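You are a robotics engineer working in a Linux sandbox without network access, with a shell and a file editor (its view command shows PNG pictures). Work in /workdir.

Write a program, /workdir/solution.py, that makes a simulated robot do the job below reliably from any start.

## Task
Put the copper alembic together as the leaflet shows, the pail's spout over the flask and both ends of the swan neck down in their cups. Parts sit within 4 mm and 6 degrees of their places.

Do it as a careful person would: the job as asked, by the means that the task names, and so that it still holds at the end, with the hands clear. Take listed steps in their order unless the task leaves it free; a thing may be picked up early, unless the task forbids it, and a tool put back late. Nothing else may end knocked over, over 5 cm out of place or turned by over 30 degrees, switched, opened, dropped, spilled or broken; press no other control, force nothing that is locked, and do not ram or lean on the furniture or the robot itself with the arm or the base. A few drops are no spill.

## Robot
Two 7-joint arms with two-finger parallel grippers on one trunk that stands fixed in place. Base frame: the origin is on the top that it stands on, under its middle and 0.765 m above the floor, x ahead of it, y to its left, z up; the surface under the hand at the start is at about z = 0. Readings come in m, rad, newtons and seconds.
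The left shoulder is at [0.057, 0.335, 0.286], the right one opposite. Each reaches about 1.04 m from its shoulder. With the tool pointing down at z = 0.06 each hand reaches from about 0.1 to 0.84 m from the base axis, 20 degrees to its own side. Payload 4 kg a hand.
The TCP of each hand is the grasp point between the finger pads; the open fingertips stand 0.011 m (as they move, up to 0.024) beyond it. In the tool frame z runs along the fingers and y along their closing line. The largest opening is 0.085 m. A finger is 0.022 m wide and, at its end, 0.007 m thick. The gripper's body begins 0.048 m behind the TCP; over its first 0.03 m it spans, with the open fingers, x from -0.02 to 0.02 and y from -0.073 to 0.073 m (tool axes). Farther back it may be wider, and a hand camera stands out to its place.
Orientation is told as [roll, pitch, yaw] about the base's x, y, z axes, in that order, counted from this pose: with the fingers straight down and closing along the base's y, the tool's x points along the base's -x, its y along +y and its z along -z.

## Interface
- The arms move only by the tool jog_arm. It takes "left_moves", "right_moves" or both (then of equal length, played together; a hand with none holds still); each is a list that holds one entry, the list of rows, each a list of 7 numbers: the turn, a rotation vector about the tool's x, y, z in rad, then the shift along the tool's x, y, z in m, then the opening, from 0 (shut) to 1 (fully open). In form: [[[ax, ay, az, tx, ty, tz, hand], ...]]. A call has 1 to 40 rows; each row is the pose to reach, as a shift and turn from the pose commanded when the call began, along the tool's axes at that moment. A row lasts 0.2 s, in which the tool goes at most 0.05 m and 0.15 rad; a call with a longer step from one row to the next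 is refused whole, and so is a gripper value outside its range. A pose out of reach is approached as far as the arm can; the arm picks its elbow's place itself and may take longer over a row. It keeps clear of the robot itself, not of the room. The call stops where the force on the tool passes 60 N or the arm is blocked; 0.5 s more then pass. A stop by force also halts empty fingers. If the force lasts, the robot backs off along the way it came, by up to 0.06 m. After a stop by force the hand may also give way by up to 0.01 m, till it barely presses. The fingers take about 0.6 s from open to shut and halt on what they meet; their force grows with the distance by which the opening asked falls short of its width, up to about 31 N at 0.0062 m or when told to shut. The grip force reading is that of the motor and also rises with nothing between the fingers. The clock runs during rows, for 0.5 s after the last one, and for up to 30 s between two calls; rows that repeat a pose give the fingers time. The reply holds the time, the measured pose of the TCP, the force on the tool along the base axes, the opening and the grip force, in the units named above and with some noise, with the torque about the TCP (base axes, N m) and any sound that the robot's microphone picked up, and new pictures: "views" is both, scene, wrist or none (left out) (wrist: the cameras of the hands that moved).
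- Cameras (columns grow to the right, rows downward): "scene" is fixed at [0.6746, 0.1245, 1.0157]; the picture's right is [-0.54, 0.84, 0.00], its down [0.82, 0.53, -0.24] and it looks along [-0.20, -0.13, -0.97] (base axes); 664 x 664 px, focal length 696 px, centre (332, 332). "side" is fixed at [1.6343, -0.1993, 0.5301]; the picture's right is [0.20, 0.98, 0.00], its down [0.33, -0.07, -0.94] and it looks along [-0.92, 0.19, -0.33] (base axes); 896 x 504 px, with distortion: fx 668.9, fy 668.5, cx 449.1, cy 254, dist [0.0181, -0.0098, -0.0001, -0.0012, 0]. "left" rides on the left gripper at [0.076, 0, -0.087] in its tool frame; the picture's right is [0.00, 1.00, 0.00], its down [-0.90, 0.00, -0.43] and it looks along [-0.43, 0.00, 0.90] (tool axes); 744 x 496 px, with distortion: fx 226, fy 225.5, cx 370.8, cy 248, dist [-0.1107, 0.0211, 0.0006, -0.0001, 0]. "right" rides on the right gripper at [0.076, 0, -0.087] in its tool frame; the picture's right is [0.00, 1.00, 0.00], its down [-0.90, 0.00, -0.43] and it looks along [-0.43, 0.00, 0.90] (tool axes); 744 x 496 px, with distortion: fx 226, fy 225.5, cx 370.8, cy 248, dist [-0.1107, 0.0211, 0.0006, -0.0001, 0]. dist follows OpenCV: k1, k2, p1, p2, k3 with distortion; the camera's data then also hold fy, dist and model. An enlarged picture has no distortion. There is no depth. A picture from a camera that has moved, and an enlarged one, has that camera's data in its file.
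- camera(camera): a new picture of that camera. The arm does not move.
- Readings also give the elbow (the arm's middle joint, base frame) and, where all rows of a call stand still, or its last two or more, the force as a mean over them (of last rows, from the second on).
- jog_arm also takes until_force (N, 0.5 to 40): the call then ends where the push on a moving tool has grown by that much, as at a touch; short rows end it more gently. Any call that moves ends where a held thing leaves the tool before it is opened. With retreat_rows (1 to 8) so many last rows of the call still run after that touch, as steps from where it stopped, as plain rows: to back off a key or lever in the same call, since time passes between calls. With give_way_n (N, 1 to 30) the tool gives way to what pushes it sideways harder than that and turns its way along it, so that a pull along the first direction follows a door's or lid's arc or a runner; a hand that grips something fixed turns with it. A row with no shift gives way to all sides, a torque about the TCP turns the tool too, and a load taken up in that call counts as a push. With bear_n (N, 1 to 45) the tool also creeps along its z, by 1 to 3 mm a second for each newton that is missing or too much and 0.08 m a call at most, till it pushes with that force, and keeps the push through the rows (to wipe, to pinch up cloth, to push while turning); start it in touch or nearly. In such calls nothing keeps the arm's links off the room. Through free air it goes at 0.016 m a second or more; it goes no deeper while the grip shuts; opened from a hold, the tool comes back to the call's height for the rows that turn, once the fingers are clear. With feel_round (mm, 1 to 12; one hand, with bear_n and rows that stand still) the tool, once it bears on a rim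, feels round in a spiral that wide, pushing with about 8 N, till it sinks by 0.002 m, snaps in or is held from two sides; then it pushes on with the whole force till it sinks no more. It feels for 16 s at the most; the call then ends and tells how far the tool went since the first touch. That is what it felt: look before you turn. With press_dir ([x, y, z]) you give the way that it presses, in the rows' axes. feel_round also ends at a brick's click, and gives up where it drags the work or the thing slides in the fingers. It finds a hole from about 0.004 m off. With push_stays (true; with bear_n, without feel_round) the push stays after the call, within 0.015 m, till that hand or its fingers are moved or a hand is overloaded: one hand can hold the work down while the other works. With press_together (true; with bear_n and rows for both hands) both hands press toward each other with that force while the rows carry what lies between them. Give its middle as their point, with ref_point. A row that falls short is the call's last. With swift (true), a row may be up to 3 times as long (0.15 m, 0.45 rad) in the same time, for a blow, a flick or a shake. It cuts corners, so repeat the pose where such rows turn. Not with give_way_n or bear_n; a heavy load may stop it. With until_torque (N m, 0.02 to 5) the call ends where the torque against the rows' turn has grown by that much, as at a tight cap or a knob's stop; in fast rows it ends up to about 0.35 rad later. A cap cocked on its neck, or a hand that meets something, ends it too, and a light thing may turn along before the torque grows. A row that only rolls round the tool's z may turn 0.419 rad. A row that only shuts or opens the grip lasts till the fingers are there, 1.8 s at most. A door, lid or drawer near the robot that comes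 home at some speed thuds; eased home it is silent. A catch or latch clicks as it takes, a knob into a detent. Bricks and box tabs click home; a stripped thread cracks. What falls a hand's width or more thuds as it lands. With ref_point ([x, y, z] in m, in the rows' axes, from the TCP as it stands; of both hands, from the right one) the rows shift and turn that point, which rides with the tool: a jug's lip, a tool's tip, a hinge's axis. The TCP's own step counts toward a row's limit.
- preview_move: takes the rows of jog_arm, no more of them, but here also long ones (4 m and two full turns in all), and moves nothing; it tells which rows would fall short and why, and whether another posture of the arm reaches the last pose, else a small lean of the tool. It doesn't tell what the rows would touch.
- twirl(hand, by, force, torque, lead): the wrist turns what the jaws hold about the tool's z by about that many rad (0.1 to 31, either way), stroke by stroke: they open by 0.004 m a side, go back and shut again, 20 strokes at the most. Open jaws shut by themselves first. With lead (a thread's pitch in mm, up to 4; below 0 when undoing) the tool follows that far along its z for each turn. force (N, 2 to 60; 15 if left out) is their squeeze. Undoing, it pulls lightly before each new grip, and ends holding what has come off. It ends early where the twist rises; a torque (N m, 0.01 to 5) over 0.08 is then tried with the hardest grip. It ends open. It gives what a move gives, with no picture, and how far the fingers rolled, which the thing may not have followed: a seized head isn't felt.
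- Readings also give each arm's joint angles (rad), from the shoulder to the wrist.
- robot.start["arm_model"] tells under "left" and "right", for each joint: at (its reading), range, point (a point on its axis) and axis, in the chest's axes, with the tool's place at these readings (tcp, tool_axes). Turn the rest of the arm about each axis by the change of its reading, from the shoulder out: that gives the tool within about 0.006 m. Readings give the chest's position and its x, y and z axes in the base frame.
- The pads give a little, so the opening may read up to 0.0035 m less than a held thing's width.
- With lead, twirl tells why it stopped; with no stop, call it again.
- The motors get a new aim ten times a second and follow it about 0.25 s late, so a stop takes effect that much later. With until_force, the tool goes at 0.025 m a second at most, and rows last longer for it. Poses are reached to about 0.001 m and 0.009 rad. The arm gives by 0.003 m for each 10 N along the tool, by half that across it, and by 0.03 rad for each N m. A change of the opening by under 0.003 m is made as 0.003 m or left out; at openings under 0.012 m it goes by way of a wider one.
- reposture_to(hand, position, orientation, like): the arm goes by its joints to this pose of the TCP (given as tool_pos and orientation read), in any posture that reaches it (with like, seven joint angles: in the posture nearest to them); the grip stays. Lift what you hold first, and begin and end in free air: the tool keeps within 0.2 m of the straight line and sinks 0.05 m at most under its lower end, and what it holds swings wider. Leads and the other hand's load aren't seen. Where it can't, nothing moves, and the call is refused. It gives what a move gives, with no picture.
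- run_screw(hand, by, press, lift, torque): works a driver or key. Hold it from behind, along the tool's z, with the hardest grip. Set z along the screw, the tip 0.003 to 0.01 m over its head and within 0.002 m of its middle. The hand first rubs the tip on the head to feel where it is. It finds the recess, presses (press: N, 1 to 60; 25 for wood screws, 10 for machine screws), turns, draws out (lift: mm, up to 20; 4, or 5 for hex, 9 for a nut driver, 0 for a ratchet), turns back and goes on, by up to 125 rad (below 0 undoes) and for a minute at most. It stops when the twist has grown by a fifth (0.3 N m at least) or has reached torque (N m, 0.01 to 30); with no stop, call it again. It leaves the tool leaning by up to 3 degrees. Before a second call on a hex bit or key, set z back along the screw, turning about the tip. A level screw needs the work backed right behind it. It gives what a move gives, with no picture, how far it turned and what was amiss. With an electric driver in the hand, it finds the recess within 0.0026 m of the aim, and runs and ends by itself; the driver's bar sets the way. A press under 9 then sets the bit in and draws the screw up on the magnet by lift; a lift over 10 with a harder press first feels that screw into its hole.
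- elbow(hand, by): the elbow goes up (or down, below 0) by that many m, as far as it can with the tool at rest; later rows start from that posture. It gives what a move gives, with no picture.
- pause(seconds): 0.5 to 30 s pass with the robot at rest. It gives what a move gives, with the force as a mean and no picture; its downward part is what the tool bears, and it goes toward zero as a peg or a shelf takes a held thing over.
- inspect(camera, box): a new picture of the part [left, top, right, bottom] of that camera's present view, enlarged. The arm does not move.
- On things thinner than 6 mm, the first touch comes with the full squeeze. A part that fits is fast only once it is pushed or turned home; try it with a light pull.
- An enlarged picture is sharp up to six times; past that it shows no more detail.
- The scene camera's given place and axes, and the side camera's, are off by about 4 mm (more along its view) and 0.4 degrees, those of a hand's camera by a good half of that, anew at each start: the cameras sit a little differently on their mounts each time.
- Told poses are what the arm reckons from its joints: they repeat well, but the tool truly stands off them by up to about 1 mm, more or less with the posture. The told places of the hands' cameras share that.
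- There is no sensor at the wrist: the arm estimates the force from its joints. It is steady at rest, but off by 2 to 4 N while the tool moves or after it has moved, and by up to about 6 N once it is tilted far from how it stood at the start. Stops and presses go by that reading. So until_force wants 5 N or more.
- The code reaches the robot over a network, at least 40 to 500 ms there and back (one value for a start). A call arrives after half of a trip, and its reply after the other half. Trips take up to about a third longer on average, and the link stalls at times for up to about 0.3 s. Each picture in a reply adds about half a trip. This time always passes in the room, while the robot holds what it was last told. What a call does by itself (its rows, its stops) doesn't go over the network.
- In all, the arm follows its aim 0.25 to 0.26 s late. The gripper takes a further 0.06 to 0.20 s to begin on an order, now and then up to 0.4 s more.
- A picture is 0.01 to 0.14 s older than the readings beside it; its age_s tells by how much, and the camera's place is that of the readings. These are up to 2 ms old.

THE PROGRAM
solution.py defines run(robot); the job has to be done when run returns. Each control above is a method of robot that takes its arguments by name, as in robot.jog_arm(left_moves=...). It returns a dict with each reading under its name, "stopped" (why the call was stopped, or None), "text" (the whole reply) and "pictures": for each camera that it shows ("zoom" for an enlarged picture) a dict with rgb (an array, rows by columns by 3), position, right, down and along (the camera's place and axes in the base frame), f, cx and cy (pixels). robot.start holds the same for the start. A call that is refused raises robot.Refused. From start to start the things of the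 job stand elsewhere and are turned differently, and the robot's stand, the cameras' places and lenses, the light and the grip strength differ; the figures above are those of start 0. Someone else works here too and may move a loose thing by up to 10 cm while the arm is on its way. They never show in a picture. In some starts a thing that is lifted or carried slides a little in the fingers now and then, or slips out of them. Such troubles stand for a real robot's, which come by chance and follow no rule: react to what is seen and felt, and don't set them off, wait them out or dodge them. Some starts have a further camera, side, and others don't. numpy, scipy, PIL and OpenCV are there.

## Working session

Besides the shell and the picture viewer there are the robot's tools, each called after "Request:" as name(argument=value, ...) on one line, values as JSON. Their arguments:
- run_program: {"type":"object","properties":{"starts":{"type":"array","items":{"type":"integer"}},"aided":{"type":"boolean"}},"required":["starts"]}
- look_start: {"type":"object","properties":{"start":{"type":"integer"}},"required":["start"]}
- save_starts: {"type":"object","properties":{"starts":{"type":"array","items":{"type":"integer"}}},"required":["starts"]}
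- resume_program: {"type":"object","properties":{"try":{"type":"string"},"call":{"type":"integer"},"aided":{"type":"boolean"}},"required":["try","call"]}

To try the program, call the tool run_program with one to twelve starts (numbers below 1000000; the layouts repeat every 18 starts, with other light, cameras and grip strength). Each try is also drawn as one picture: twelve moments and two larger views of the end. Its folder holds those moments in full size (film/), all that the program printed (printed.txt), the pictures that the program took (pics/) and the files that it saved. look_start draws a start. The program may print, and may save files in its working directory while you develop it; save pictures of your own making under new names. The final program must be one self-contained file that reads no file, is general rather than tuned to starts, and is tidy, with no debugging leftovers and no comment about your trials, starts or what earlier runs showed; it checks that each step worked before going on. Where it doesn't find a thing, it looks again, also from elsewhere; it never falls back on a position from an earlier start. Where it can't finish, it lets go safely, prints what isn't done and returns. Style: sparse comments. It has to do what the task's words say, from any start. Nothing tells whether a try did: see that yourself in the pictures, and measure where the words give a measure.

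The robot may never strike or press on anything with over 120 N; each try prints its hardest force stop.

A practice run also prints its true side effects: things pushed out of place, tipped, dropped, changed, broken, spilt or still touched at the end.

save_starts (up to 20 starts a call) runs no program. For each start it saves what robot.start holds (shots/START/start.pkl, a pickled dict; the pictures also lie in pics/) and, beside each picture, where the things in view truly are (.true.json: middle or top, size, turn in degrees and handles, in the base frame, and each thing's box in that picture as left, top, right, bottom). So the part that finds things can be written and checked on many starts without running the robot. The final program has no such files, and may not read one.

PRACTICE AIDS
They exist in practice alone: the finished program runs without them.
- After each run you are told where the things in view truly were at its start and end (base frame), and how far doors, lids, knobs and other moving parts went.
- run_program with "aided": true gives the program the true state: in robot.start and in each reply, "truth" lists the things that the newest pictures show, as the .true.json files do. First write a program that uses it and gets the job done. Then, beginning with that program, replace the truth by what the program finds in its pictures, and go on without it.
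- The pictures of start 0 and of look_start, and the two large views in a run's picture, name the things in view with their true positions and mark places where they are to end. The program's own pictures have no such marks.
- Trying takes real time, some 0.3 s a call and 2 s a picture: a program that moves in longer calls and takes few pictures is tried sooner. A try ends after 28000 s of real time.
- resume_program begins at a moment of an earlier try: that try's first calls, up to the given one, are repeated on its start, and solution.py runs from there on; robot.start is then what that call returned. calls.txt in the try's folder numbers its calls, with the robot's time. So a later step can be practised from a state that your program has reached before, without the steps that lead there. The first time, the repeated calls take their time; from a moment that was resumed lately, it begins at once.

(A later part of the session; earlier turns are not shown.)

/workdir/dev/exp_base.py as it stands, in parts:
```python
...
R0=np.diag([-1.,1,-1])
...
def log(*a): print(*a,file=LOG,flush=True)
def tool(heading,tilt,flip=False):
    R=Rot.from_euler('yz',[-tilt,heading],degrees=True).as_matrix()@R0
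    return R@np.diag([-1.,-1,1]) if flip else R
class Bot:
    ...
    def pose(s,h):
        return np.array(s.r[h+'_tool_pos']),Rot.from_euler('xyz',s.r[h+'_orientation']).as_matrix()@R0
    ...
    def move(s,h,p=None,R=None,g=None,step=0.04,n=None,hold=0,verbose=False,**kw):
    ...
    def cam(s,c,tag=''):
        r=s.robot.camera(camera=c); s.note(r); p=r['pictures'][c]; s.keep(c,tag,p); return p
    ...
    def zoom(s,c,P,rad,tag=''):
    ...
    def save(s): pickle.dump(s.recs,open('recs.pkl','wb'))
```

```bash
cd /workdir; ls runs/004_start12; cut -c1-420 runs/004_start12/log.txt; python3 -c "
import cv2,numpy as np,pickle
R=pickle.load(open('runs/004_start12/recs.pkl','rb'))
I=[r['pic']['rgb'][:,:,::-1] for r in R];print([(i.shape,r['tag'],r['pic']['f'],r['pic'].get('box')) for i,r in zip(I,R)])
cv2.imwrite('view/a.png',np.vstack([np.hstack(I[0:2]),np.hstack(I[2:4]),np.hstack(I[4:6])]))
cv2.imwrite('view/b.png',np.hstack(I[6:9]))
"
```

```text
calls.txt
film
film.png
log.txt
pics
printed.txt
recs.pkl
solution.py
{'stopped': None, 'text': 'left hand would fall short: row 2 (row 2: joint 4 at its end (1 is at the shoulder); short by 0.368 m and 0.0 rad; no clear posture reaches the last pose from here)', 'left hand would fall short': 'row 2 (row 2: joint 4 at its end (1 is at the shoulder); short by 0.368 m and 0.0 rad; no clear posture reaches the last pose from here)', 'pictures': {}}
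2.1 right to [ 0.28 -0.22  0.36] err mm [-0.2 -0.3 -0.1] rot [ 0.003 -0.005  0.   ] F [-0.5, -1.4, 2.2] w 0.0853 0.0 q [-0.082, -0.173, -0.426, 1.824, -0.073, 1.47, 2.808] el [-0.0152, -0.3298, 0.6999] 
      ["right joints allow a turn about the tool's z of: [6.283, -0.349]"]
5.2 left to [0.62 0.1  0.3 ] err mm [-0.1 -0.7  0.6] rot [ 0.003 -0.002 -0.002] F [0.2, 0.0, 0.5] w 0.0853 0.1 q [0.782, 1.054, 1.651, 0.766, -1.241, 1.986, -3.063] el [0.33, 0.0792, 0.4879] 
      ["left joints allow a turn about the tool's z of: [6.283, 0.0]"]
6.2 left to [0.62 0.1  0.3 ] err mm [ 0.   0.6 -0.1] rot [0. 0. 0.] F [-0.8, 0.4, -0.2] w 0.0853 0.0 q [0.782, 1.052, 1.648, 0.773, -1.239, 1.984, -3.06] el [0.3299, 0.0791, 0.489] 
7.5 left to [0.62 0.1  0.3 ] err mm [ 0.  -0.4  0.1] rot [0. 0. 0.] F [-0.3, -0.1, -0.1] w 0.0853 0.0 q [0.78, 1.052, 1.648, 0.77, -1.241, 1.984, -3.063] el [0.3312, 0.0789, 0.4893] 
8.4 left to [0.6205 0.1    0.3   ] err mm [0.3 0.9 0. ] rot [0. 0. 0.] F [-0.3, 0.0, 0.2] w 0.0853 0.0 q [0.777, 1.052, 1.646, 0.766, -1.241, 1.984, -3.061] el [0.331, 0.0799, 0.4891] 
9.3 left to [0.6205 0.1005 0.3   ] err mm [-0.5 -1.   0.1] rot [0. 0. 0.] F [-0.5, 0.2, 0.7] w 0.0853 0.0 q [0.782, 1.052, 1.646, 0.77, -1.239, 1.984, -3.063] el [0.3301, 0.0791, 0.489] 
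10.3 left to [0.62 0.1  0.3 ] err mm [ 0.8  1.  -0.1] rot [0. 0. 0.] F [0.0, -0.7, 0.9] w 0.0853 0.1 q [0.777, 1.052, 1.644, 0.766, -1.239, 1.984, -3.063] el [0.331, 0.08, 0.489] 
11.2 left to [0.62  0.1   0.299] err mm [ 0.1 -0.2  0. ] rot [0. 0. 0.] F [-0.2, -0.8, 1.6] w 0.0853 0.0 q [0.782, 1.052, 1.646, 0.773, -1.237, 1.981, -3.061] el [0.33, 0.079, 0.4889] 
12.2 left to [0.622 0.1   0.3  ] err mm [-0.8 -0.1 -0.7] rot [0. 0. 0.] F [-0.2, -0.6, 0.7] w 0.0853 0.0 q [0.775, 1.072, 1.696, 0.763, -1.29, 2.007, -3.06] el [0.3351, 0.0781, 0.4819] 
14.1 left to [0.62 0.1  0.3 ] err mm [ 0.5 -0.5  0.1] rot [-0.002 -0.001  0.   ] F [-1.6, -0.4, -0.6] w 0.0853 0.1 q [0.764, 0.958, 1.356, 0.768, -0.991, 1.868, -2.384] el [0.3181, 0.097, 0.5232] 
      ["left joints allow a turn about the tool's z of: [5.76, -0.698]"]
16.8 left to [0.62 0.1  0.3 ] err mm [-0.3  0.1 -0.4] rot [-0.004 -0.004 -0.813] F [0.0, 0.5, 0.1] w 0.0853 0.2 q [0.78, 1.103, 1.796, 0.784, -1.377, 2.047, -3.063] el [0.338, 0.0731, 0.4701] 
      ['left hand out of reach, approached as far as the arm can: row 7 (row 7: joint 6, 7 at its end (1 is at the shoulder); short by 0.001 m and 0.087 rad)', "left joints allow a turn about the tool's z of: [6.283, 0.0]"]
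18.4 left to [0.62 0.1  0.3 ] err mm [-1.3  1.  -0.2] rot [-1.000e-03 -9.000e-03 -2.376e+00] F [-0.4, 0.2, -0.6] w 0.0853 0.0 q [0.784, 1.101, 1.798, 0.792, -1.374, 2.047, -3.063] el [0.337, 0.0731, 0.4701] 
      ['left hand out of reach, approached as far as the arm can: row 1 (row 1: joint 6, 7 at its end (1 is at the shoulder); short by 0.001 m and 0.105 rad)', "left joints allow a turn about the tool's z of: [6.283, 0.0]"]
21.3 left to [0.6187 0.101  0.2998] err mm [-0.1  0.2 -0.8] rot [0. 0. 0.] F [-0.8, 0.1, 0.0] w 0.0255 0.1 q [0.784, 1.103, 1.796, 0.796, -1.372, 2.046, -3.063] el [0.3371, 0.072, 0.47] 
24.0 left to [0.6186 0.1012 0.299 ] err mm [0.  0.3 0.5] rot [0.002 0.    0.001] F [1.3, 1.3, 0.3] w 0.0853 0.1 q [0.784, 1.101, 1.794, 0.792, -1.37, 2.046, -3.063] el [0.337, 0.0731, 0.4701] 
24.9 left to [0.62 0.1  0.4 ] err mm [  -2.5    2.3 -100.5] rot [ 1.42  -0.799 -1.648] F [1.1, 1.2, 1.1] w 0.0853 0.1 q [0.787, 1.1, 1.796, 0.812, -1.37, 2.042, -3.06] el [0.3359, 0.072, 0.471] 
      ['left hand out of reach, approached as far as the arm can: row 1 (row 1: joint 6, 7 at its end (1 is at the shoulder); short by 0.006 m and 0.122 rad)', "left joints allow a turn about the tool's z of: [6.283, 0.0]"]
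26.1 left to [0.75 0.15 0.5 ] err mm [-132.7  -47.  -200. ] rot [ 1.417 -0.797 -1.636] F [0.7, 0.9, 0.9] w 0.0853 0.1 q [0.787, 1.098, 1.794, 0.82, -1.372, 2.04, -3.061] el [0.3361, 0.0719, 0.4721] 
      ['left hand out of reach, approached as far as the arm can: row 1 (row 1: joint 6, 7 at its end (1 is at the shoulder); short by 0.013 m and 0.122 rad)', "left joints allow a turn about the tool's z of: [6.283, 0.0]"]
27.4 left to [0.4 0.1 0.5] err mm [ 215.2    4.1 -198.7] rot [ 1.405 -0.793 -1.628] F [0.1, 0.9, -0.1] w 0.0853 0.1 q [0.784, 1.093, 1.789, 0.826, -1.374, 2.047, -3.067] el [0.336, 0.073, 0.4741] 
      ['left hand out of reach, approached as far as the arm can: row 1 (row 1: joint 6, 7 at its end (1 is at the shoulder); short by 0.014 m and 0.122 rad)', "left joints allow a turn about the tool's z of: [6.283, 0.0]"]
[((506, 896, 3), 'g-42', 1714.8, [311, 0, 661, 155]), ((506, 896, 3), 'g48', 1714.8, [311, 0, 661, 155]), ((506, 896, 3), 'g48', 2179.0, [386, 0, 584, 156]), ((506, 896, 3), 'g138', 1714.8, [311, 0, 661, 155]), ((506, 896, 3), 'g138', 2179.0, [386, 0, 584, 156]), ((506, 896, 3), 'g138', 2179.0, [386, 0, 584, 156]), ((496, 744, 3), 'up', 226.0, None), ((496, 744, 3), 'up', 226.0, None), ((496, 744, 3), 'up', 226.0, None)]
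```

View /workdir/view/a.png

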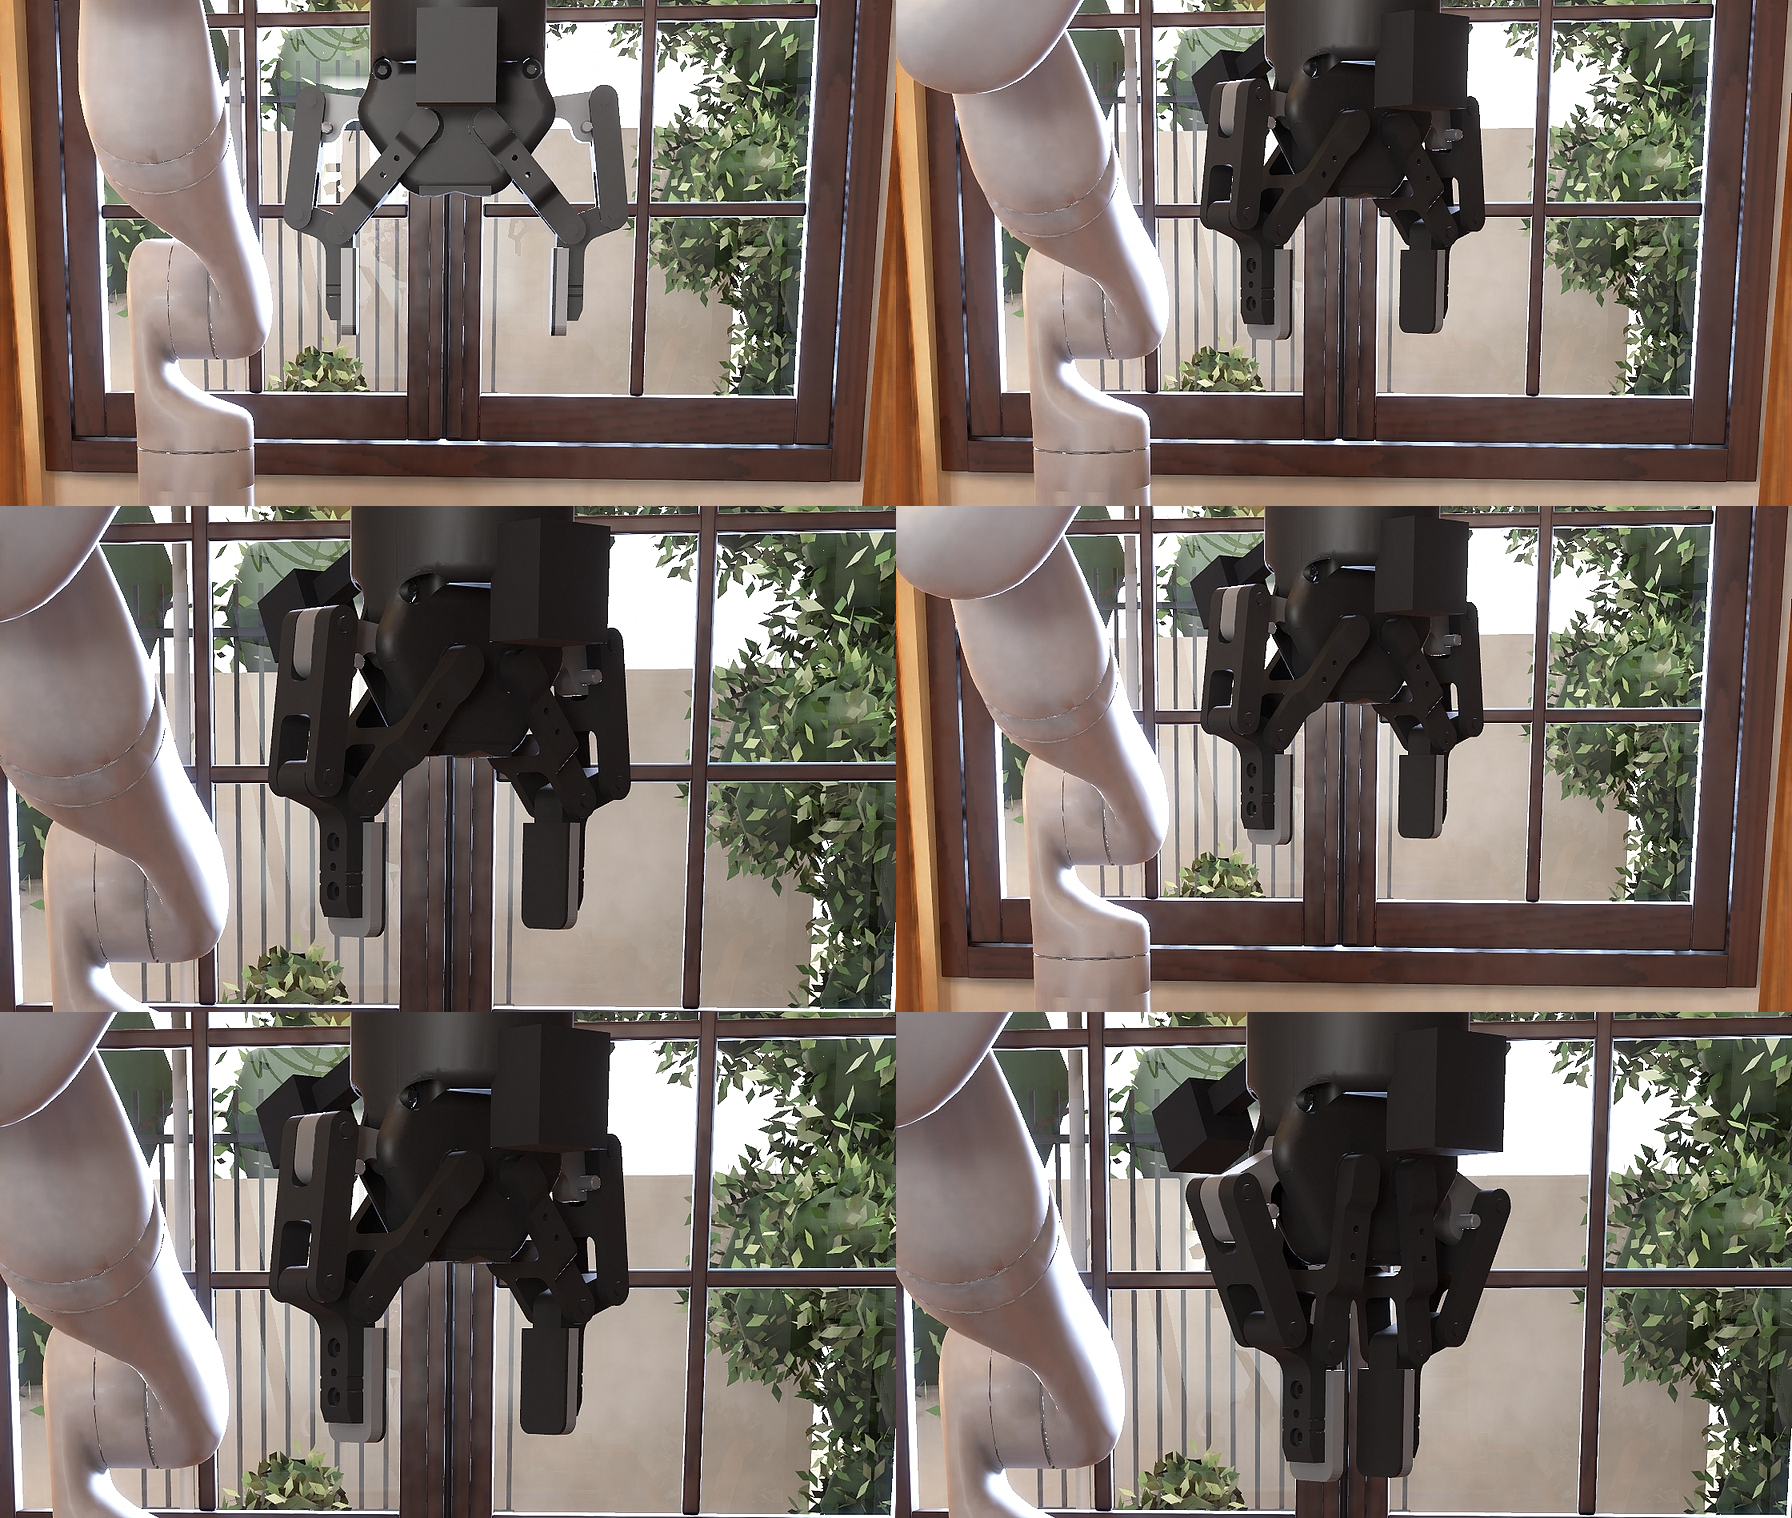

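View /workdir/view/b.png

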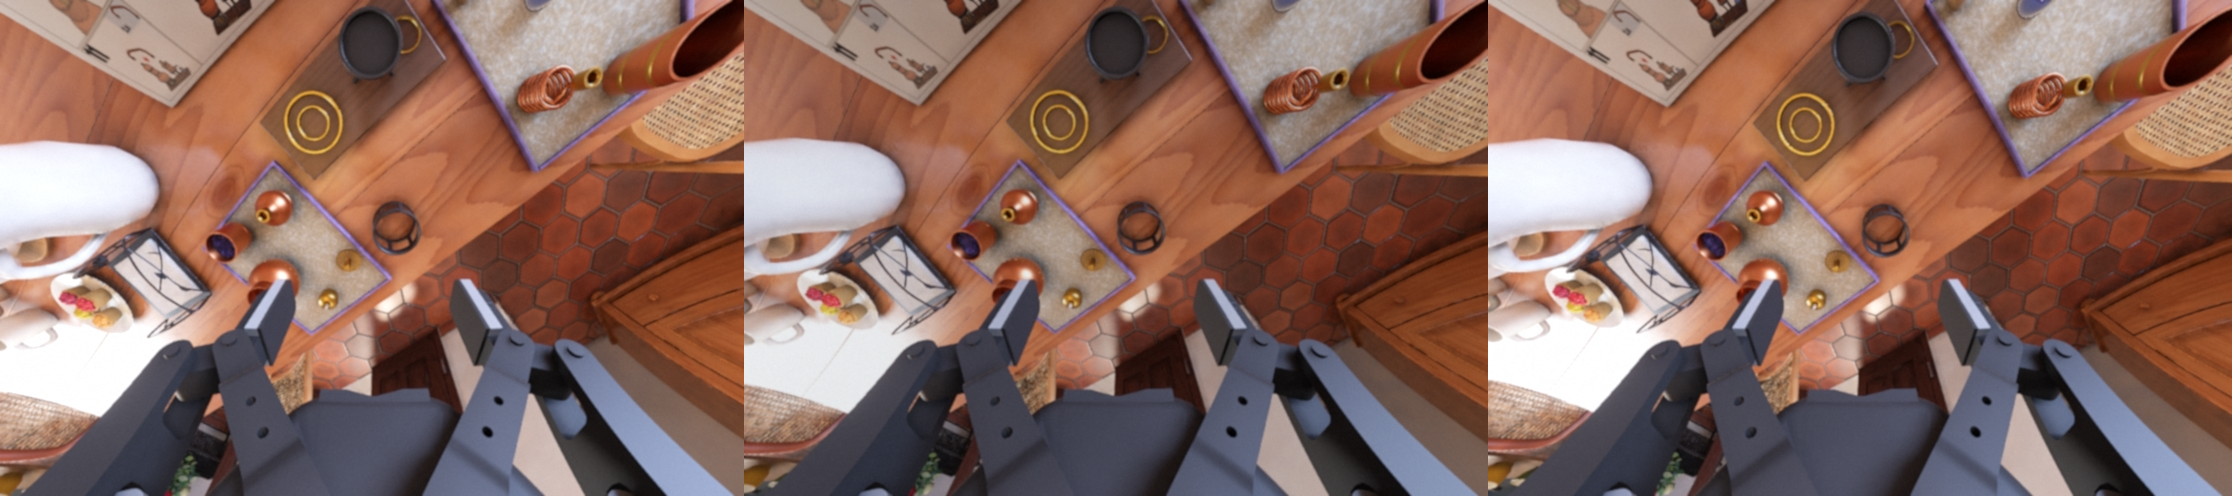

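```bash
cd /workdir; python3 - <<'E'
import pickle,numpy as np,json
for s in range(18):
    d=pickle.load(open(f'shots/{s}/start.pkl','rb'))
    T={}
    for c in d['pictures']:
        for t in json.load(open(f'shots/{s}/pics/000_{c}.true.json'))['things']: T[t['name']]=t
    st=T['alembic stand']; a=np.radians(st['yaw']); M=np.array([[np.cos(a),np.sin(a)],[-np.sin(a),np.cos(a)]])
    f=lambda n:(np.round(M@(np.array(T[n]['centre'][:2])-st['centre'][:2]),3).tolist(),T[n]['yaw']-st['yaw']) if n in T else None
    print(s,d['left_joint angles'],d['right_joint angles'],d['left_orientation'],f('alembic leaflet'),f('flower bunch'),d['chest position'])
E
cat dev/exp_base.py > solution.py; cat >> solution.py <<'E'
def run(robot):
    b=Bot(robot)
    b.move('right',[0.28,-0.22,0.36],R0)
    b.r=robot.elbow(hand='left',by=0.3); log(b.r['text'])
    P=[0.5,0.25,0.3]
    b.r=robot.reposture_to(hand='left',position=P,orientation=[0,0,3.1415],like=[0.2,0.5,0,1.3,0,1.3,0]); log(b.r['text'])
    b.move('left',P,tool(-60,0,True))
    b.move('left',[0.62,0.1,0.3],tool(-132,0,True)); b.zoom('side',[0.62,0.1,0.42],0.19,'g')
    for p in ([0.62,0.1,0.4],[0.62,0.3,0.5],[0.4,0.1,0.5]):
        b.move('left',p,tool(-70,100,True),verbose=True); b.cam('left','up')
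    b.move('left',[0.5,0.2,0.25],tool(-20,0,True))
    for p,hd,t in (([0.35,0.3,0.2],0,0),([0.45,0.1,0.2],-30,0),([0.45,0.45,0.2],60,0),([0.45,0.1,0.2],-90,0),([0.75,0.1,0.2],-20,30),([0.5,0.1,0.2],-60,30),([0.5,0.2,0.2],-20,0)):
        b.move('left',p,tool(hd,t,True))
    # small steps by commanded increments
    rng=np.random.default_rng(0); c=np.zeros(3); p0,R=b.pose('left'); out=[]
    for k in range(40):
        d=np.array([0,0.00025,0]) if k<12 else (np.array([0,-0.00025,0]) if k<22 else rng.normal(0,0.002,3))
        c+=d
        b.r=robot.jog_arm(left_moves=[[[0,0,0,*(R.T@d).tolist(),1]]],views='none')
        log('step',np.round(c*1e3,2),np.round((b.pose('left')[0]-p0-c)*1e3,2),b.r['left_orientation'],b.r['left_wrist_force'])
    b.save()
E
```

```text
0 [-0.524, 0.677, -1.141, 1.435, 0.614, 1.417, 2.517] [-0.201, 0.234, -0.721, 1.52, 0.155, 1.445, 2.616] [0.0, 0.0, 0.0] ([-0.011, 0.261], 3.0) ([-0.384, 0.217], -89.0) [0.0001, 0.0001, 0.2859]
1 [-0.323, 0.234, -0.834, 1.583, 0.176, 1.401, 2.616] [-0.398, 0.532, -1.059, 1.407, 0.461, 1.466, 2.494] [0.0, -0.002, -0.002] ([0.027, 0.271], -22.0) ([-0.365, 0.243], -94.0) [-0.0, 0.0001, 0.2857]
2 [-0.099, 0.321, -0.656, 1.695, 0.209, 1.196, 2.532] [-0.178, 0.319, -0.789, 1.58, 0.23, 1.34, 2.503] [0.0, 0.0, 0.0] ([-0.001, 0.24], 5.0) ([-0.385, 0.201], -90.0) [0.0001, -0.0002, 0.2859]
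3 [-0.314, 0.452, -0.829, 1.466, 0.335, 1.368, 2.611] [-0.391, 0.536, -1.052, 1.417, 0.464, 1.452, 2.487] [-0.002, -0.002, 0.0] ([0.01, 0.194], -1.0) ([-0.386, 0.202], -90.0) [-0.0, -0.0001, 0.2859]
4 [-0.415, 0.56, -1.127, 1.395, 0.503, 1.494, 2.454] [-0.077, 0.302, -0.702, 1.431, 0.192, 1.477, 2.522] [-0.002, 0.0, 0.0] ([0.013, 0.263], -7.0) ([-0.371, 0.229], -92.0) [-0.0002, -0.0, 0.2856]
5 [-0.298, 0.351, -0.613, 1.599, 0.209, 1.26, 2.791] [-0.108, 0.295, -0.696, 1.529, 0.19, 1.386, 2.536] [0.0, 0.0, 0.0] ([-0.012, 0.228], -8.0) ([-0.386, 0.202], -90.0) [0.0001, -0.0001, 0.286]
6 [-0.075, 0.339, -0.689, 1.599, 0.222, 1.283, 2.492] [-0.354, 0.319, -0.976, 1.587, 0.269, 1.377, 2.491] [0.0, -0.002, 0.0] ([0.011, 0.262], 11.0) ([-0.387, 0.202], -90.0) [-0.0001, 0.0, 0.2859]
7 [-0.503, 0.469, -1.026, 1.527, 0.405, 1.374, 2.587] [-0.047, 0.321, -0.695, 1.426, 0.204, 1.47, 2.499] [0.0, -0.002, 0.0] ([0.003, 0.236], 6.0) ([-0.387, 0.197], -90.0) [-0.0, -0.0001, 0.2858]
8 [-0.347, 0.449, -0.834, 1.511, 0.337, 1.328, 2.623] [-0.038, 0.353, -0.691, 1.531, 0.229, 1.34, 2.466] [-0.002, -0.003, 0.002] ([0.011, 0.252], -6.0) ([-0.395, 0.161], -86.0) [-0.0, -0.0, 0.2858]
9 [-0.799, 0.393, -1.422, 1.765, 0.4, 1.335, 2.435] [-0.101, 0.344, -0.716, 1.625, 0.234, 1.26, 2.485] [0.0, 0.0, -0.002] ([-0.008, 0.257], -12.0) ([-0.386, 0.202], -90.0) [-0.0002, -0.0001, 0.2859]
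10 [0.026, 0.271, -0.538, 1.445, 0.138, 1.464, 2.58] [0.005, 0.384, -0.634, 1.632, 0.241, 1.204, 2.452] [0.0, 0.0, -0.002] ([0.009, 0.227], 3.0) ([-0.386, 0.202], -90.0) [0.0001, 0.0001, 0.2858]
11 [-0.73, 0.546, -1.262, 1.674, 0.536, 1.323, 2.513] [0.297, 0.447, -0.429, 1.431, 0.187, 1.304, 2.403] [0.0, 0.0, 0.0] ([0.002, 0.209], 6.0) ([-0.379, 0.19], -90.0) [-0.0001, 0.0001, 0.2858]
12 [0.183, 0.316, 0.543, 1.527, -0.166, 1.346, -2.766] [0.166, 0.375, -0.52, 1.403, 0.185, 1.412, 2.457] [0.0, 0.0, 0.0] ([-0.001, 0.25], -8.0) ([-0.389, 0.181], -88.0) [-0.0001, 0.0001, 0.2858]
13 [0.609, 0.332, 1.065, 1.684, -0.302, 1.304, -2.627] [-0.147, 0.463, 0.546, 1.494, -0.248, 1.25, -2.421] [-0.002, 0.0, 0.0] None ([-0.383, 0.214], -90.0) [0.0002, -0.0001, 0.2858]
14 [0.089, 0.403, -0.606, 1.52, 0.236, 1.292, 2.421] [-0.696, 0.532, -1.34, 1.473, 0.517, 1.538, 2.515] [0.0, 0.0, 0.0] ([0.022, 0.225], -10.0) ([-0.37, 0.211], -93.0) [-0.0001, -0.0, 0.2857]
15 [0.086, 0.372, -0.55, 1.574, 0.201, 1.251, 2.473] [-0.215, 0.365, -0.833, 1.696, 0.288, 1.206, 2.452] [0.0, 0.0, 0.0] ([-0.0, 0.253], 5.0) ([-0.378, 0.224], -92.0) [-0.0, 0.0001, 0.2857]
16 [-0.424, 0.562, -1.049, 1.536, 0.496, 1.332, 2.464] [-0.012, 0.387, -0.726, 1.475, 0.258, 1.375, 2.414] [0.0, -0.002, 0.0] ([-0.019, 0.213], -1.0) ([-0.391, 0.181], -89.0) [-0.0002, -0.0, 0.2857]
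17 [-0.284, 0.396, -1.023, 1.522, 0.339, 1.412, 2.381] [-0.147, 0.274, -0.707, 1.548, 0.18, 1.386, 2.566] [-0.002, -0.002, 0.002] ([-0.01, 0.271], 7.0) ([-0.39, 0.194], -87.0) [0.0, -0.0001, 0.2859]
```

Request:
run_program(starts=[12])

```text
start 12: the program ran to its end; ended at 89 s after 60 calls; force stops 0; side effects: none; picture: runs/005_start12/film.png
truly, at the start (base frame, m): alembic stand middle [0.473, 0.058, 0.049], turned 133.0 degrees; spirit burner middle [0.84, 0.019, 0.028], turned -102.0 degrees; onion helmet middle [0.648, -0.061, 0.042], turned 134.0 degrees; iron brazier ring middle [0.674, 0.14, 0.029], turned -69.0 degrees; lavender column middle [0.708, -0.149, 0.038], turned 134.0 degrees; copper boiler middle [0.79, -0.077, 0.052], turned 134.0 degrees; swan neck middle [0.31, 0.247, 0.075], turned 134.0 degrees; brass sieve middle [0.753, 0.06, 0.023], turned -2.0 degrees; cooling coil middle [0.458, 0.333, 0.061], turned -51.0 degrees; cooling pail middle [0.406, 0.475, 0.046], turned 138.0 degrees; blue glass flask middle [0.342, 0.305, 0.036], turned 96.0 degrees; alembic leaflet middle [0.291, -0.113, 0.133], turned 125.0 degrees; flower bunch middle [0.606, -0.35, 0.254], turned 45.0 degrees; alembic part tray middle [0.379, 0.355, 0.043], turned 134.0 degrees; flower jug middle [0.633, -0.352, 0.101], turned -5.0 degrees
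truly, at the end (base frame, m): alembic stand middle [0.473, 0.058, 0.049], turned 133.0 degrees; spirit burner middle [0.84, 0.019, 0.028], turned -102.0 degrees; onion helmet middle [0.648, -0.061, 0.042], turned 134.0 degrees; iron brazier ring middle [0.674, 0.14, 0.029], turned -69.0 degrees; lavender column middle [0.708, -0.149, 0.038], turned 134.0 degrees; copper boiler middle [0.79, -0.077, 0.052], turned 134.0 degrees; swan neck middle [0.31, 0.247, 0.075], turned 134.0 degrees; brass sieve middle [0.753, 0.06, 0.023], turned -2.0 degrees; cooling coil middle [0.458, 0.333, 0.061], turned -51.0 degrees; cooling pail middle [0.406, 0.475, 0.046], turned 138.0 degrees; blue glass flask middle [0.342, 0.305, 0.036], turned 96.0 degrees; alembic part tray middle [0.379, 0.355, 0.043], turned 134.0 degrees; alembic leaflet middle [0.291, -0.113, 0.133], turned 125.0 degrees; flower bunch middle [0.606, -0.35, 0.254], turned 45.0 degrees; alembic part tray middle [0.765, -0.046, 0.007], turned 134.0 degrees
```

```bash
cd /workdir; grep -v '^right_\|^chest\|ft_torque\|gripper' runs/005_start12/log.txt | cut -c1-250; head -18 runs/005_start12/calls.txt | tr '\n' ';'; python3 -c "
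import cv2,numpy as np,pickle
R=pickle.load(open('runs/005_start12/recs.pkl','rb'))
I=[r['pic']['rgb'][:,:,::-1] for r in R]
I[0]=I[0][:496,76:820]
cv2.imwrite('view/a.png',np.vstack([np.hstack(I[0:2]),np.hstack(I[2:4])]))
"
```

```text
1.9 right to [ 0.28 -0.22  0.36] err mm [-0.2 -0.5 -0.3] rot [ 0.003 -0.005  0.   ] F [0.3, -1.0, 0.3] w 0.0853 0.0 q [-0.08, -0.173, -0.426, 1.824, -0.073, 1.47, 2.808] el [-0.0152, -0.3298, 0.6999] 
time: 2.9
left_tool_pos: [0.4794, 0.418, 0.304]
left_orientation: [0.0, 0.0, 0.0]
left_wrist_force: [0.1, 0.0, 0.1]
left_joint angles: [0.183, 0.314, 0.543, 1.527, -0.166, 1.346, -2.766]
left_elbow: [0.1918, 0.312, 0.685]
left hand out of reach, approached as far as the arm can: row 1
time: 11.3
left_tool_pos: [0.5, 0.2506, 0.2999]
left_orientation: [-0.003, -0.004, 3.141]
left_wrist_force: [-1.3, -0.3, 1.2]
left_joint angles: [0.211, 0.344, 0.047, 1.459, -0.014, 1.342, -0.164]
left_elbow: [0.2, 0.3049, 0.6821]
13.9 left to [0.5  0.25 0.3 ] err mm [ 0.2 -0.3 -0.3] rot [-0.002 -0.006 -0.003] F [-0.3, -0.3, -0.7] w 0.0853 0.0 q [0.066, 0.347, -0.157, 1.463, 0.052, 1.332, 0.824] el [0.2019, 0.3262, 0.682] 
16.6 left to [0.62 0.1  0.3 ] err mm [-0.1 -0.3 -0.1] rot [-0.004  0.006  0.003] F [-0.2, 1.3, -0.9] w 0.0853 0.1 q [0.255, 0.801, -0.398, 0.721, 0.278, 1.662, 1.787] el [0.3519, 0.2601, 0.58] 
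20.8 left to [0.62 0.1  0.4 ] err mm [0.4 0.5 0.5] rot [ 0.007 -0.002 -0.003] F [-1.4, 0.1, 1.1] w 0.0853 0.0 q [-0.785, 1.15, -1.227, 1.775, -1.314, 0.677, 2.56] el [0.3231, 0.6071, 0.463] 
      ["left joints allow a turn about the tool's z of: [2.618, -5.585]"]
23.2 left to [0.62 0.3  0.5 ] err mm [-1.7  0.3 -1. ] rot [-0.001 -0.003  0.001] F [-1.2, 1.4, 1.2] w 0.0853 0.0 q [-1.077, 0.97, -1.143, 1.468, -1.011, 1.15, 1.977] el [0.2147, 0.6371, 0.5282] 
      ["left joints allow a turn about the tool's z of: [2.443, -5.061]"]
26.0 left to [0.4 0.1 0.5] err mm [ 0.8 -0.6  0.5] rot [-0.002 -0.003  0.003] F [0.4, 0.8, 2.1] w 0.0853 0.0 q [-1.29, 0.688, -1.559, 2.354, -1.766, 0.843, 2.717] el [0.1221, 0.585, 0.6151] 
      ["left joints allow a turn about the tool's z of: [0.349, -6.283]"]
30.1 left to [0.5  0.2  0.25] err mm [-0.5  0.6 -0.6] rot [-0.003  0.004  0.   ] F [-0.4, 0.0, 0.3] w 0.0853 0.1 q [-2.238, -0.621, -2.011, 1.511, -0.569, 1.375, 0.618] el [0.2031, 0.125, 0.625] 
32.0 left to [0.35 0.3  0.2 ] err mm [-0.6 -0.4  0. ] rot [ 0.003 -0.004 -0.   ] F [0.0, -0.4, 0.0] w 0.0853 0.0 q [-1.963, -0.382, -1.695, 2.11, -0.445, 1.025, 0.501] el [0.111, 0.1751, 0.674] 
34.6 left to [0.45 0.1  0.2 ] err mm [0.8 0.9 0.4] rot [ 0.001  0.005 -0.002] F [-0.1, 0.9, 0.7] w 0.0853 0.1 q [-2.007, -0.654, -2.065, 1.621, -0.602, 1.243, 0.588] el [0.157, 0.0881, 0.6159] 
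38.7 left to [0.45 0.45 0.2 ] err mm [-0.2 -1.4 -0.4] rot [ 0.003 -0.005 -0.002] F [0.6, -1.0, -0.4] w 0.0853 0.0 q [-2.639, -0.731, -1.731, 1.78, -0.754, 1.304, 0.045] el [0.3039, 0.1811, 0.595] 
43.7 left to [0.45 0.1  0.2 ] err mm [ 0.2 -0.4  0.8] rot [-0.     0.002  0.   ] F [0.6, 0.8, 0.8] w 0.0853 0.0 q [-2.152, -0.545, -2.361, 1.628, -0.412, 1.143, 1.464] el [0.1681, 0.1361, 0.6431] 
46.6 left to [0.75 0.1  0.2 ] err mm [0.7 1.1 0.1] rot [-0.004  0.007  0.007] F [-0.7, 1.0, 1.1] w 0.0853 0.1 q [-2.463, -0.883, -2.265, 1.215, -0.976, 0.89, 0.646] el [0.306, 0.1119, 0.5489] 
49.4 left to [0.5 0.1 0.2] err mm [-0.5  1.8 -2.5] rot [-0.001 -0.009 -0.003] F [-0.2, -0.7, 1.4] w 0.0853 0.0 q [-2.464, -0.412, -2.496, 1.967, -1.042, 0.785, 1.691] el [0.183, 0.209, 0.6702] 
51.5 left to [0.5 0.2 0.2] err mm [0.5 0.6 1.2] rot [-0.002  0.006 -0.004] F [0.0, -0.7, -0.1] w 0.0853 0.0 q [-2.272, -0.658, -2.087, 1.597, -0.595, 1.25, 0.646] el [0.217, 0.1209, 0.6161] 
step [0.   0.25 0.  ] [ 0.1  -0.65 -0.2 ] [0.004, -0.005, 2.787] [-0.2, -0.6, 0.0]
step [0.  0.5 0. ] [ 0.1 -0.9 -0.1] [0.004, -0.005, 2.787] [-0.1, -0.7, 0.0]
step [0.   0.75 0.  ] [ 0.1  -1.15 -0.1 ] [0.004, -0.005, 2.787] [-0.1, -0.6, 0.0]
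step [0. 1. 0.] [ 0.1 -1.4 -0.1] [0.004, -0.005, 2.787] [-0.1, -0.7, -0.1]
step [0.   1.25 0.  ] [ 0.   -0.55 -0.3 ] [0.004, -0.005, 2.787] [-0.1, -1.3, 1.0]
step [0.  1.5 0. ] [ 0.  -0.9 -0.2] [0.004, -0.005, 2.787] [-0.1, -1.3, 0.9]
step [0.   1.75 0.  ] [ 0.   -1.15 -0.2 ] [0.004, -0.005, 2.787] [0.0, -1.3, 0.9]
step [0. 2. 0.] [ 0.  -1.4 -0.2] [0.004, -0.005, 2.787] [-0.1, -1.3, 1.0]
step [0.   2.25 0.  ] [ 0.   -1.65 -0.2 ] [0.004, -0.005, 2.787] [-0.1, -1.3, 0.9]
step [0.  2.5 0. ] [-0.2 -1.  -0.2] [0.004, -0.005, 2.787] [0.0, -0.9, 1.2]
step [0.   2.75 0.  ] [-0.2  -1.25 -0.2 ] [0.004, -0.005, 2.787] [0.0, -1.0, 1.2]
step [0. 3. 0.] [-0.2 -1.5 -0.3] [0.004, -0.005, 2.787] [0.0, -0.9, 1.2]
step [0.   2.75 0.  ] [-0.2  -1.25 -0.3 ] [0.004, -0.005, 2.787] [0.0, -0.9, 1.2]
step [0.  2.5 0. ] [-0.2 -1.  -0.3] [0.004, -0.005, 2.787] [0.0, -0.9, 1.2]
step [0.   2.25 0.  ] [-0.2  -0.75 -0.3 ] [0.004, -0.005, 2.787] [0.0, -0.9, 1.1]
step [0. 2. 0.] [-0.2 -0.5 -0.3] [0.004, -0.005, 2.787] [0.0, -0.9, 1.2]
step [0.   1.75 0.  ] [-0.1  -1.25  0.  ] [0.004, -0.005, 2.786] [-0.1, -0.4, 1.6]
step [0.  1.5 0. ] [-0.1 -0.9  0. ] [0.004, -0.005, 2.787] [0.0, -0.5, 1.6]
step [0.   1.25 0.  ] [-0.1  -0.65  0.  ] [0.004, -0.005, 2.787] [-0.1, -0.5, 1.6]
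step [0. 1. 0.] [-0.1 -0.4  0. ] [0.004, -0.005, 2.787] [0.0, -0.4, 1.6]
step [0.   0.75 0.  ] [-0.1  -1.45 -0.1 ] [0.004, -0.005, 2.786] [0.0, 0.3, 1.3]
step [0.  0.5 0. ] [-0.1 -1.1 -0.1] [0.004, -0.005, 2.787] [0.0, 0.3, 1.3]
step [0.25 0.24 1.28] [-0.15 -0.74 -0.28] [0.004, -0.005, 2.787] [1.1, 0.1, 1.6]
step [ 0.46 -0.84  2.  ] [ 0.74 -0.46 -0.  ] [0.002, -0.005, 2.786] [-0.6, 0.3, 0.5]
step [3.07 1.06 0.6 ] [ 0.03 -0.86 -0.3 ] [0.004, -0.005, 2.786] [0.3, -0.3, 0.5]
step [ 0.54 -0.19  0.68] [ 0.56 -0.51 -0.28] [0.004, -0.005, 2.787] [0.3, 0.8, 0.7]
step [-4.11 -0.63 -1.81] [ 0.61 -0.97  0.01] [0.004, -0.005, 2.786] [-0.4, 0.5, 1.2]
step [-5.58 -1.71 -2.45] [ 0.38 -0.79 -0.45] [0.002, -0.005, 2.786] [0.1, -0.1, 1.9]
step [-4.75  0.37 -2.7 ] [ 0.35 -0.87  0.1 ] [0.004, -0.005, 2.787] [0.5, -0.4, 0.5]
step [-2.02 -0.96 -2.  ] [ 0.42 -0.44 -0.7 ] [0.004, -0.005, 2.787] [0.5, -1.1, 1.0]
step [-0.21 -0.77 -3.49] [ 0.31 -0.33 -0.51] [0.003, -0.007, 2.787] [-0.6, -1.0, -0.3]
step [-2.06 -1.69 -3.05] [ 0.36 -0.91 -0.65] [0.003, -0.005, 2.785] [-1.3, -1.1, -0.4]
step [-4.08 -2.11 -3.36] [ 0.58 -0.49 -0.34] [0.003, -0.005, 2.785] [-0.7, -1.3, 0.7]
step [-2.99 -1.68 -2.65] [ 0.29 -0.62  0.05] [0.003, -0.005, 2.787] [0.1, -1.0, 1.2]
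step [-4.3  -1.94 -1.09] [ 0.7  -0.66 -0.71] [0.003, -0.005, 2.785] [0.5, 0.3, 0.6]
step [-1.31 -4.45  1.94] [ 0.11 -0.85 -0.44] [0.002, -0.005, 2.785] [-0.1, -0.2, 0.7]
step [ 1.38 -2.89  2.47] [ 0.02 -1.11 -0.17] [0.003, -0.005, 2.787] [-0.2, -0.4, -0.4]
step [0.75 0.03 6.39] [ 0.65 -0.73 -0.09] [0.003, -0.005, 2.787] [-0.3, -1.8, -1.2]
step [4.35 2.66 7.11] [ 0.45 -0.86 -0.01] [0.003, -0.005, 2.787] [1.3, -0.5, -1.4]
step [1.94 2.65 8.42] [ 0.86 -0.65 -0.62] [0.003, -0.005, 2.787] [0.0, 0.5, -0.3]
1 1.9 s jog_arm;2 2.9 s elbow;3 11.3 s reposture_to;4 13.9 s jog_arm;5 16.6 s jog_arm;6 16.8 s inspect;7 20.8 s jog_arm;8 21.0 s camera;9 23.2 s jog_arm;10 23.4 s camera;11 26.0 s jog_arm;12 26.2 s camera;13 30.1 s jog_arm;14 32.0 s jog_arm;15 34.6 s jog_arm;16 38.7 s jog_arm;17 43.7 s jog_arm;18 46.6 s jog_arm;
```

View /workdir/view/a.png

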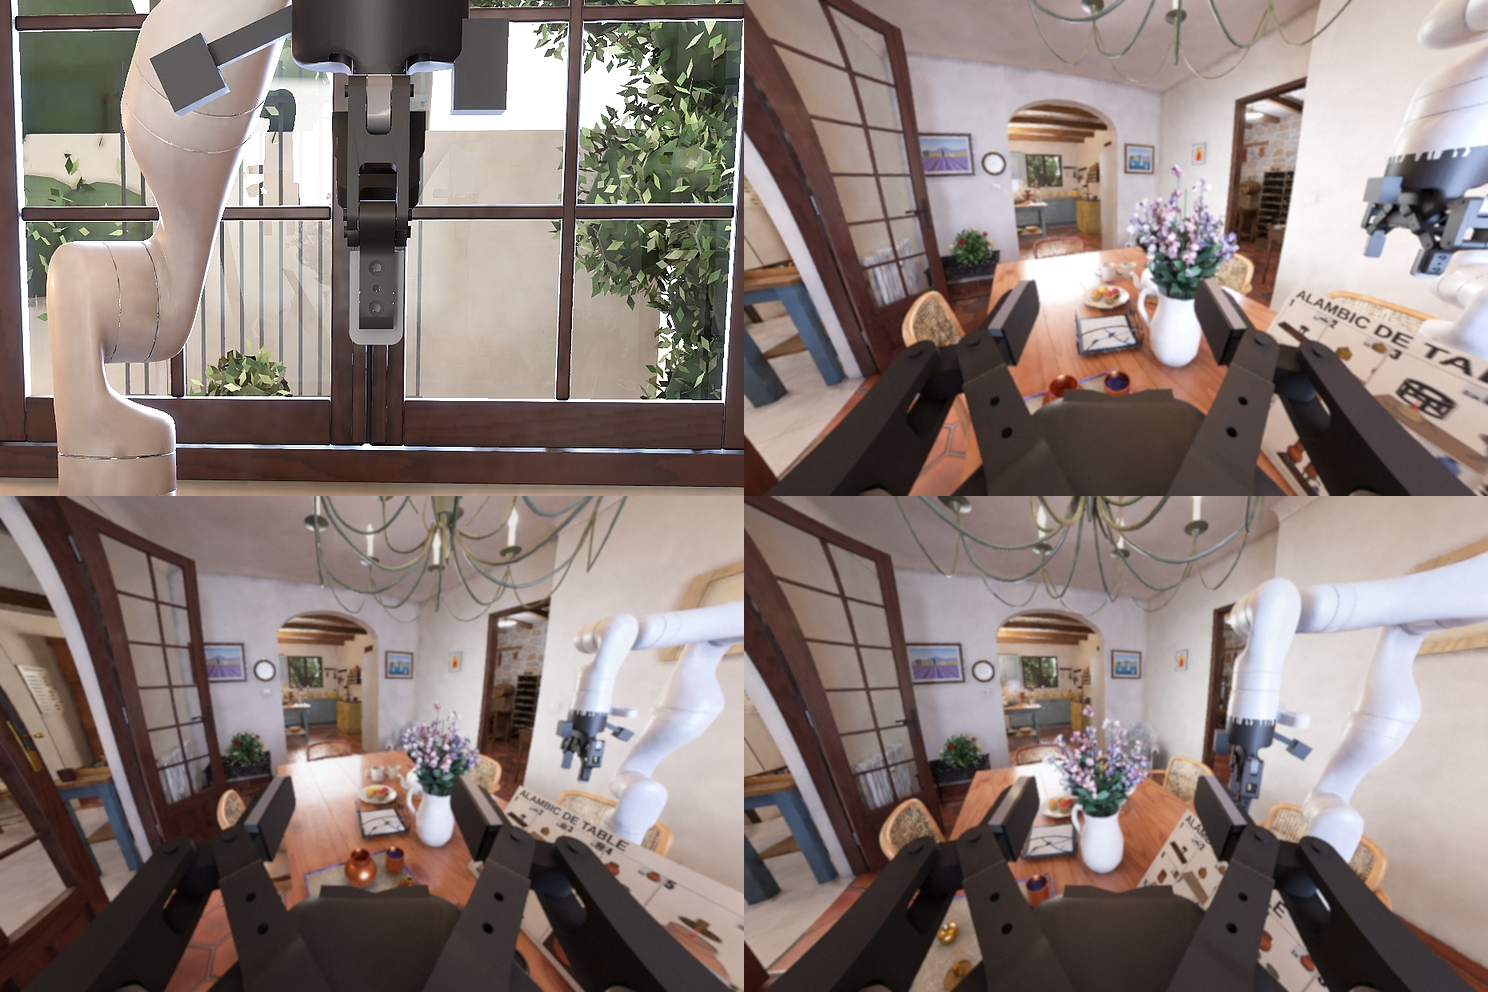

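```bash
cd /workdir; cat >> dev/exp_base.py <<'E'
def like(h,p,R):
    s=1 if h=='left' else -1
    v=np.array(p)-0.3097*R[:,2]-[0.06,0.33*s,0.286]
    az=np.arctan2(v[1],v[0]); d=min(np.linalg.norm(v),0.734); L1,L2=0.4208,0.3143
    q4=np.arccos((d*d-L1*L1-L2*L2)/(2*L1*L2)); q2=np.arctan2(np.hypot(*v[:2]),v[2])-np.arctan2(L2*np.sin(q4),L1+L2*np.cos(q4))
    M=Rot.from_euler('ZY',[az,q2+q4]).as_matrix().T@R@np.diag([-1.,-1,1])
    a,b,c=Rot.from_matrix(M).as_euler('ZYZ')
    return [float(x) for x in (-s*az,q2,0,q4,s*a,b,s*c)]
def repost(b,h,p,R):
    b.r=b.robot.reposture_to(hand=h,position=[float(x) for x in p],orientation=Rot.from_matrix(R@R0).as_euler('xyz').tolist(),like=like(h,p,R))
    log('repost',np.round(like(h,p,R),2),b.r[h+'_joint angles'])
def tip(w): return 0.0112+np.sqrt(0.0575**2-(w/2-0.0057)**2)-0.044
E
cat dev/exp_base.py > solution.py; cat >> solution.py <<'E'
def run(robot):
    b=Bot(robot); h='left'
    b.move('right',[0.25,-0.3,0.36],R0)
    repost(b,h,[0.5,0.25,0.25],tool(-20,0,True)); b.cam('scene'); T=dict(b.truth)
    # name, width, height of pad point, heading, tilt
    jobs=[('spirit burner',0.04,0.022,-22,28),('iron brazier ring',0.076,0.052,-18,0),('brass sieve',0.01,0.024,-22,12),('copper boiler',0.055,0.083,-30,27),('lavender column',0.055,0.048,-36,22),('onion helmet',0.02,0.064,-34,5),
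      ('cooling pail',0.056,0.062,48,0),('cooling coil',0.02,0.1,0,0),('blue glass flask',0.036,0.03,44,0),('swan neck',0.012,0.116,-46,0)]
    for n,w,hz,hd,t in jobs:
        log(n); c=np.array(T[n]['centre']); c[2]=T[n]['foot_top_z'][0]+hz
        if n=='cooling pail': c[:2]-=0.016*np.array([np.cos(np.radians(T[n]['yaw'])),np.sin(np.radians(T[n]['yaw']))])
        R=tool(hd,t,True); p=c-R[:,2]*(tip(w)-0.008); g=min(1,(w+0.025)/0.085)
        b.move(h,[p[0],p[1],0.2],R,g=g); b.move(h,p+[0,0,0.05],R); b.zoom(h,c-[0,0,0.015],0.055,'pre '+n); b.move(h,p,R,step=0.02); b.move(h,p,R)
        b.zoom(h,c-[0,0,0.015],0.06,'at '+n)
        b.move(h,g=0,n=1); b.move(h,[p[0],p[1],0.22],R,step=0.03)
        b.zoom(h,c-p+b.pose(h)[0]-[0,0,0.015],0.06,'held '+n)
        S=np.array([0.62,0.12,0.30]); hd2=-43 if n!='swan neck' else -133
        if n=='cooling pail': hd2=-43
        R2=tool(hd2,t,True); b.move(h,S,R2); cc=S+R2@R.T@(c-p)
        mid=cc+[0,0,T[n]['size'][2]/2-hz]
        b.zoom('side',mid,max(T[n]['size'][2]*0.6,0.048),'show '+n)
        R2=tool(hd2-(50 if n!='swan neck' else -50),t,True); b.move(h,S,R2); cc=S+R2@R.T@(c-p)
        b.zoom('side',cc+[0,0,T[n]['size'][2]/2-hz],max(T[n]['size'][2]*0.6,0.048),'show2 '+n)
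        if n=='swan neck': break
        b.move(h,[p[0],p[1],0.22],R); b.move(h,p+[0,0,0.01],R); b.move(h,p+[0,0,0.0005],R,step=0.005)
        b.move(h,g=g,n=1); b.move(h,[p[0],p[1],0.2],R)
        b.save()
    b.save()
E
```

```text
(no output)
```

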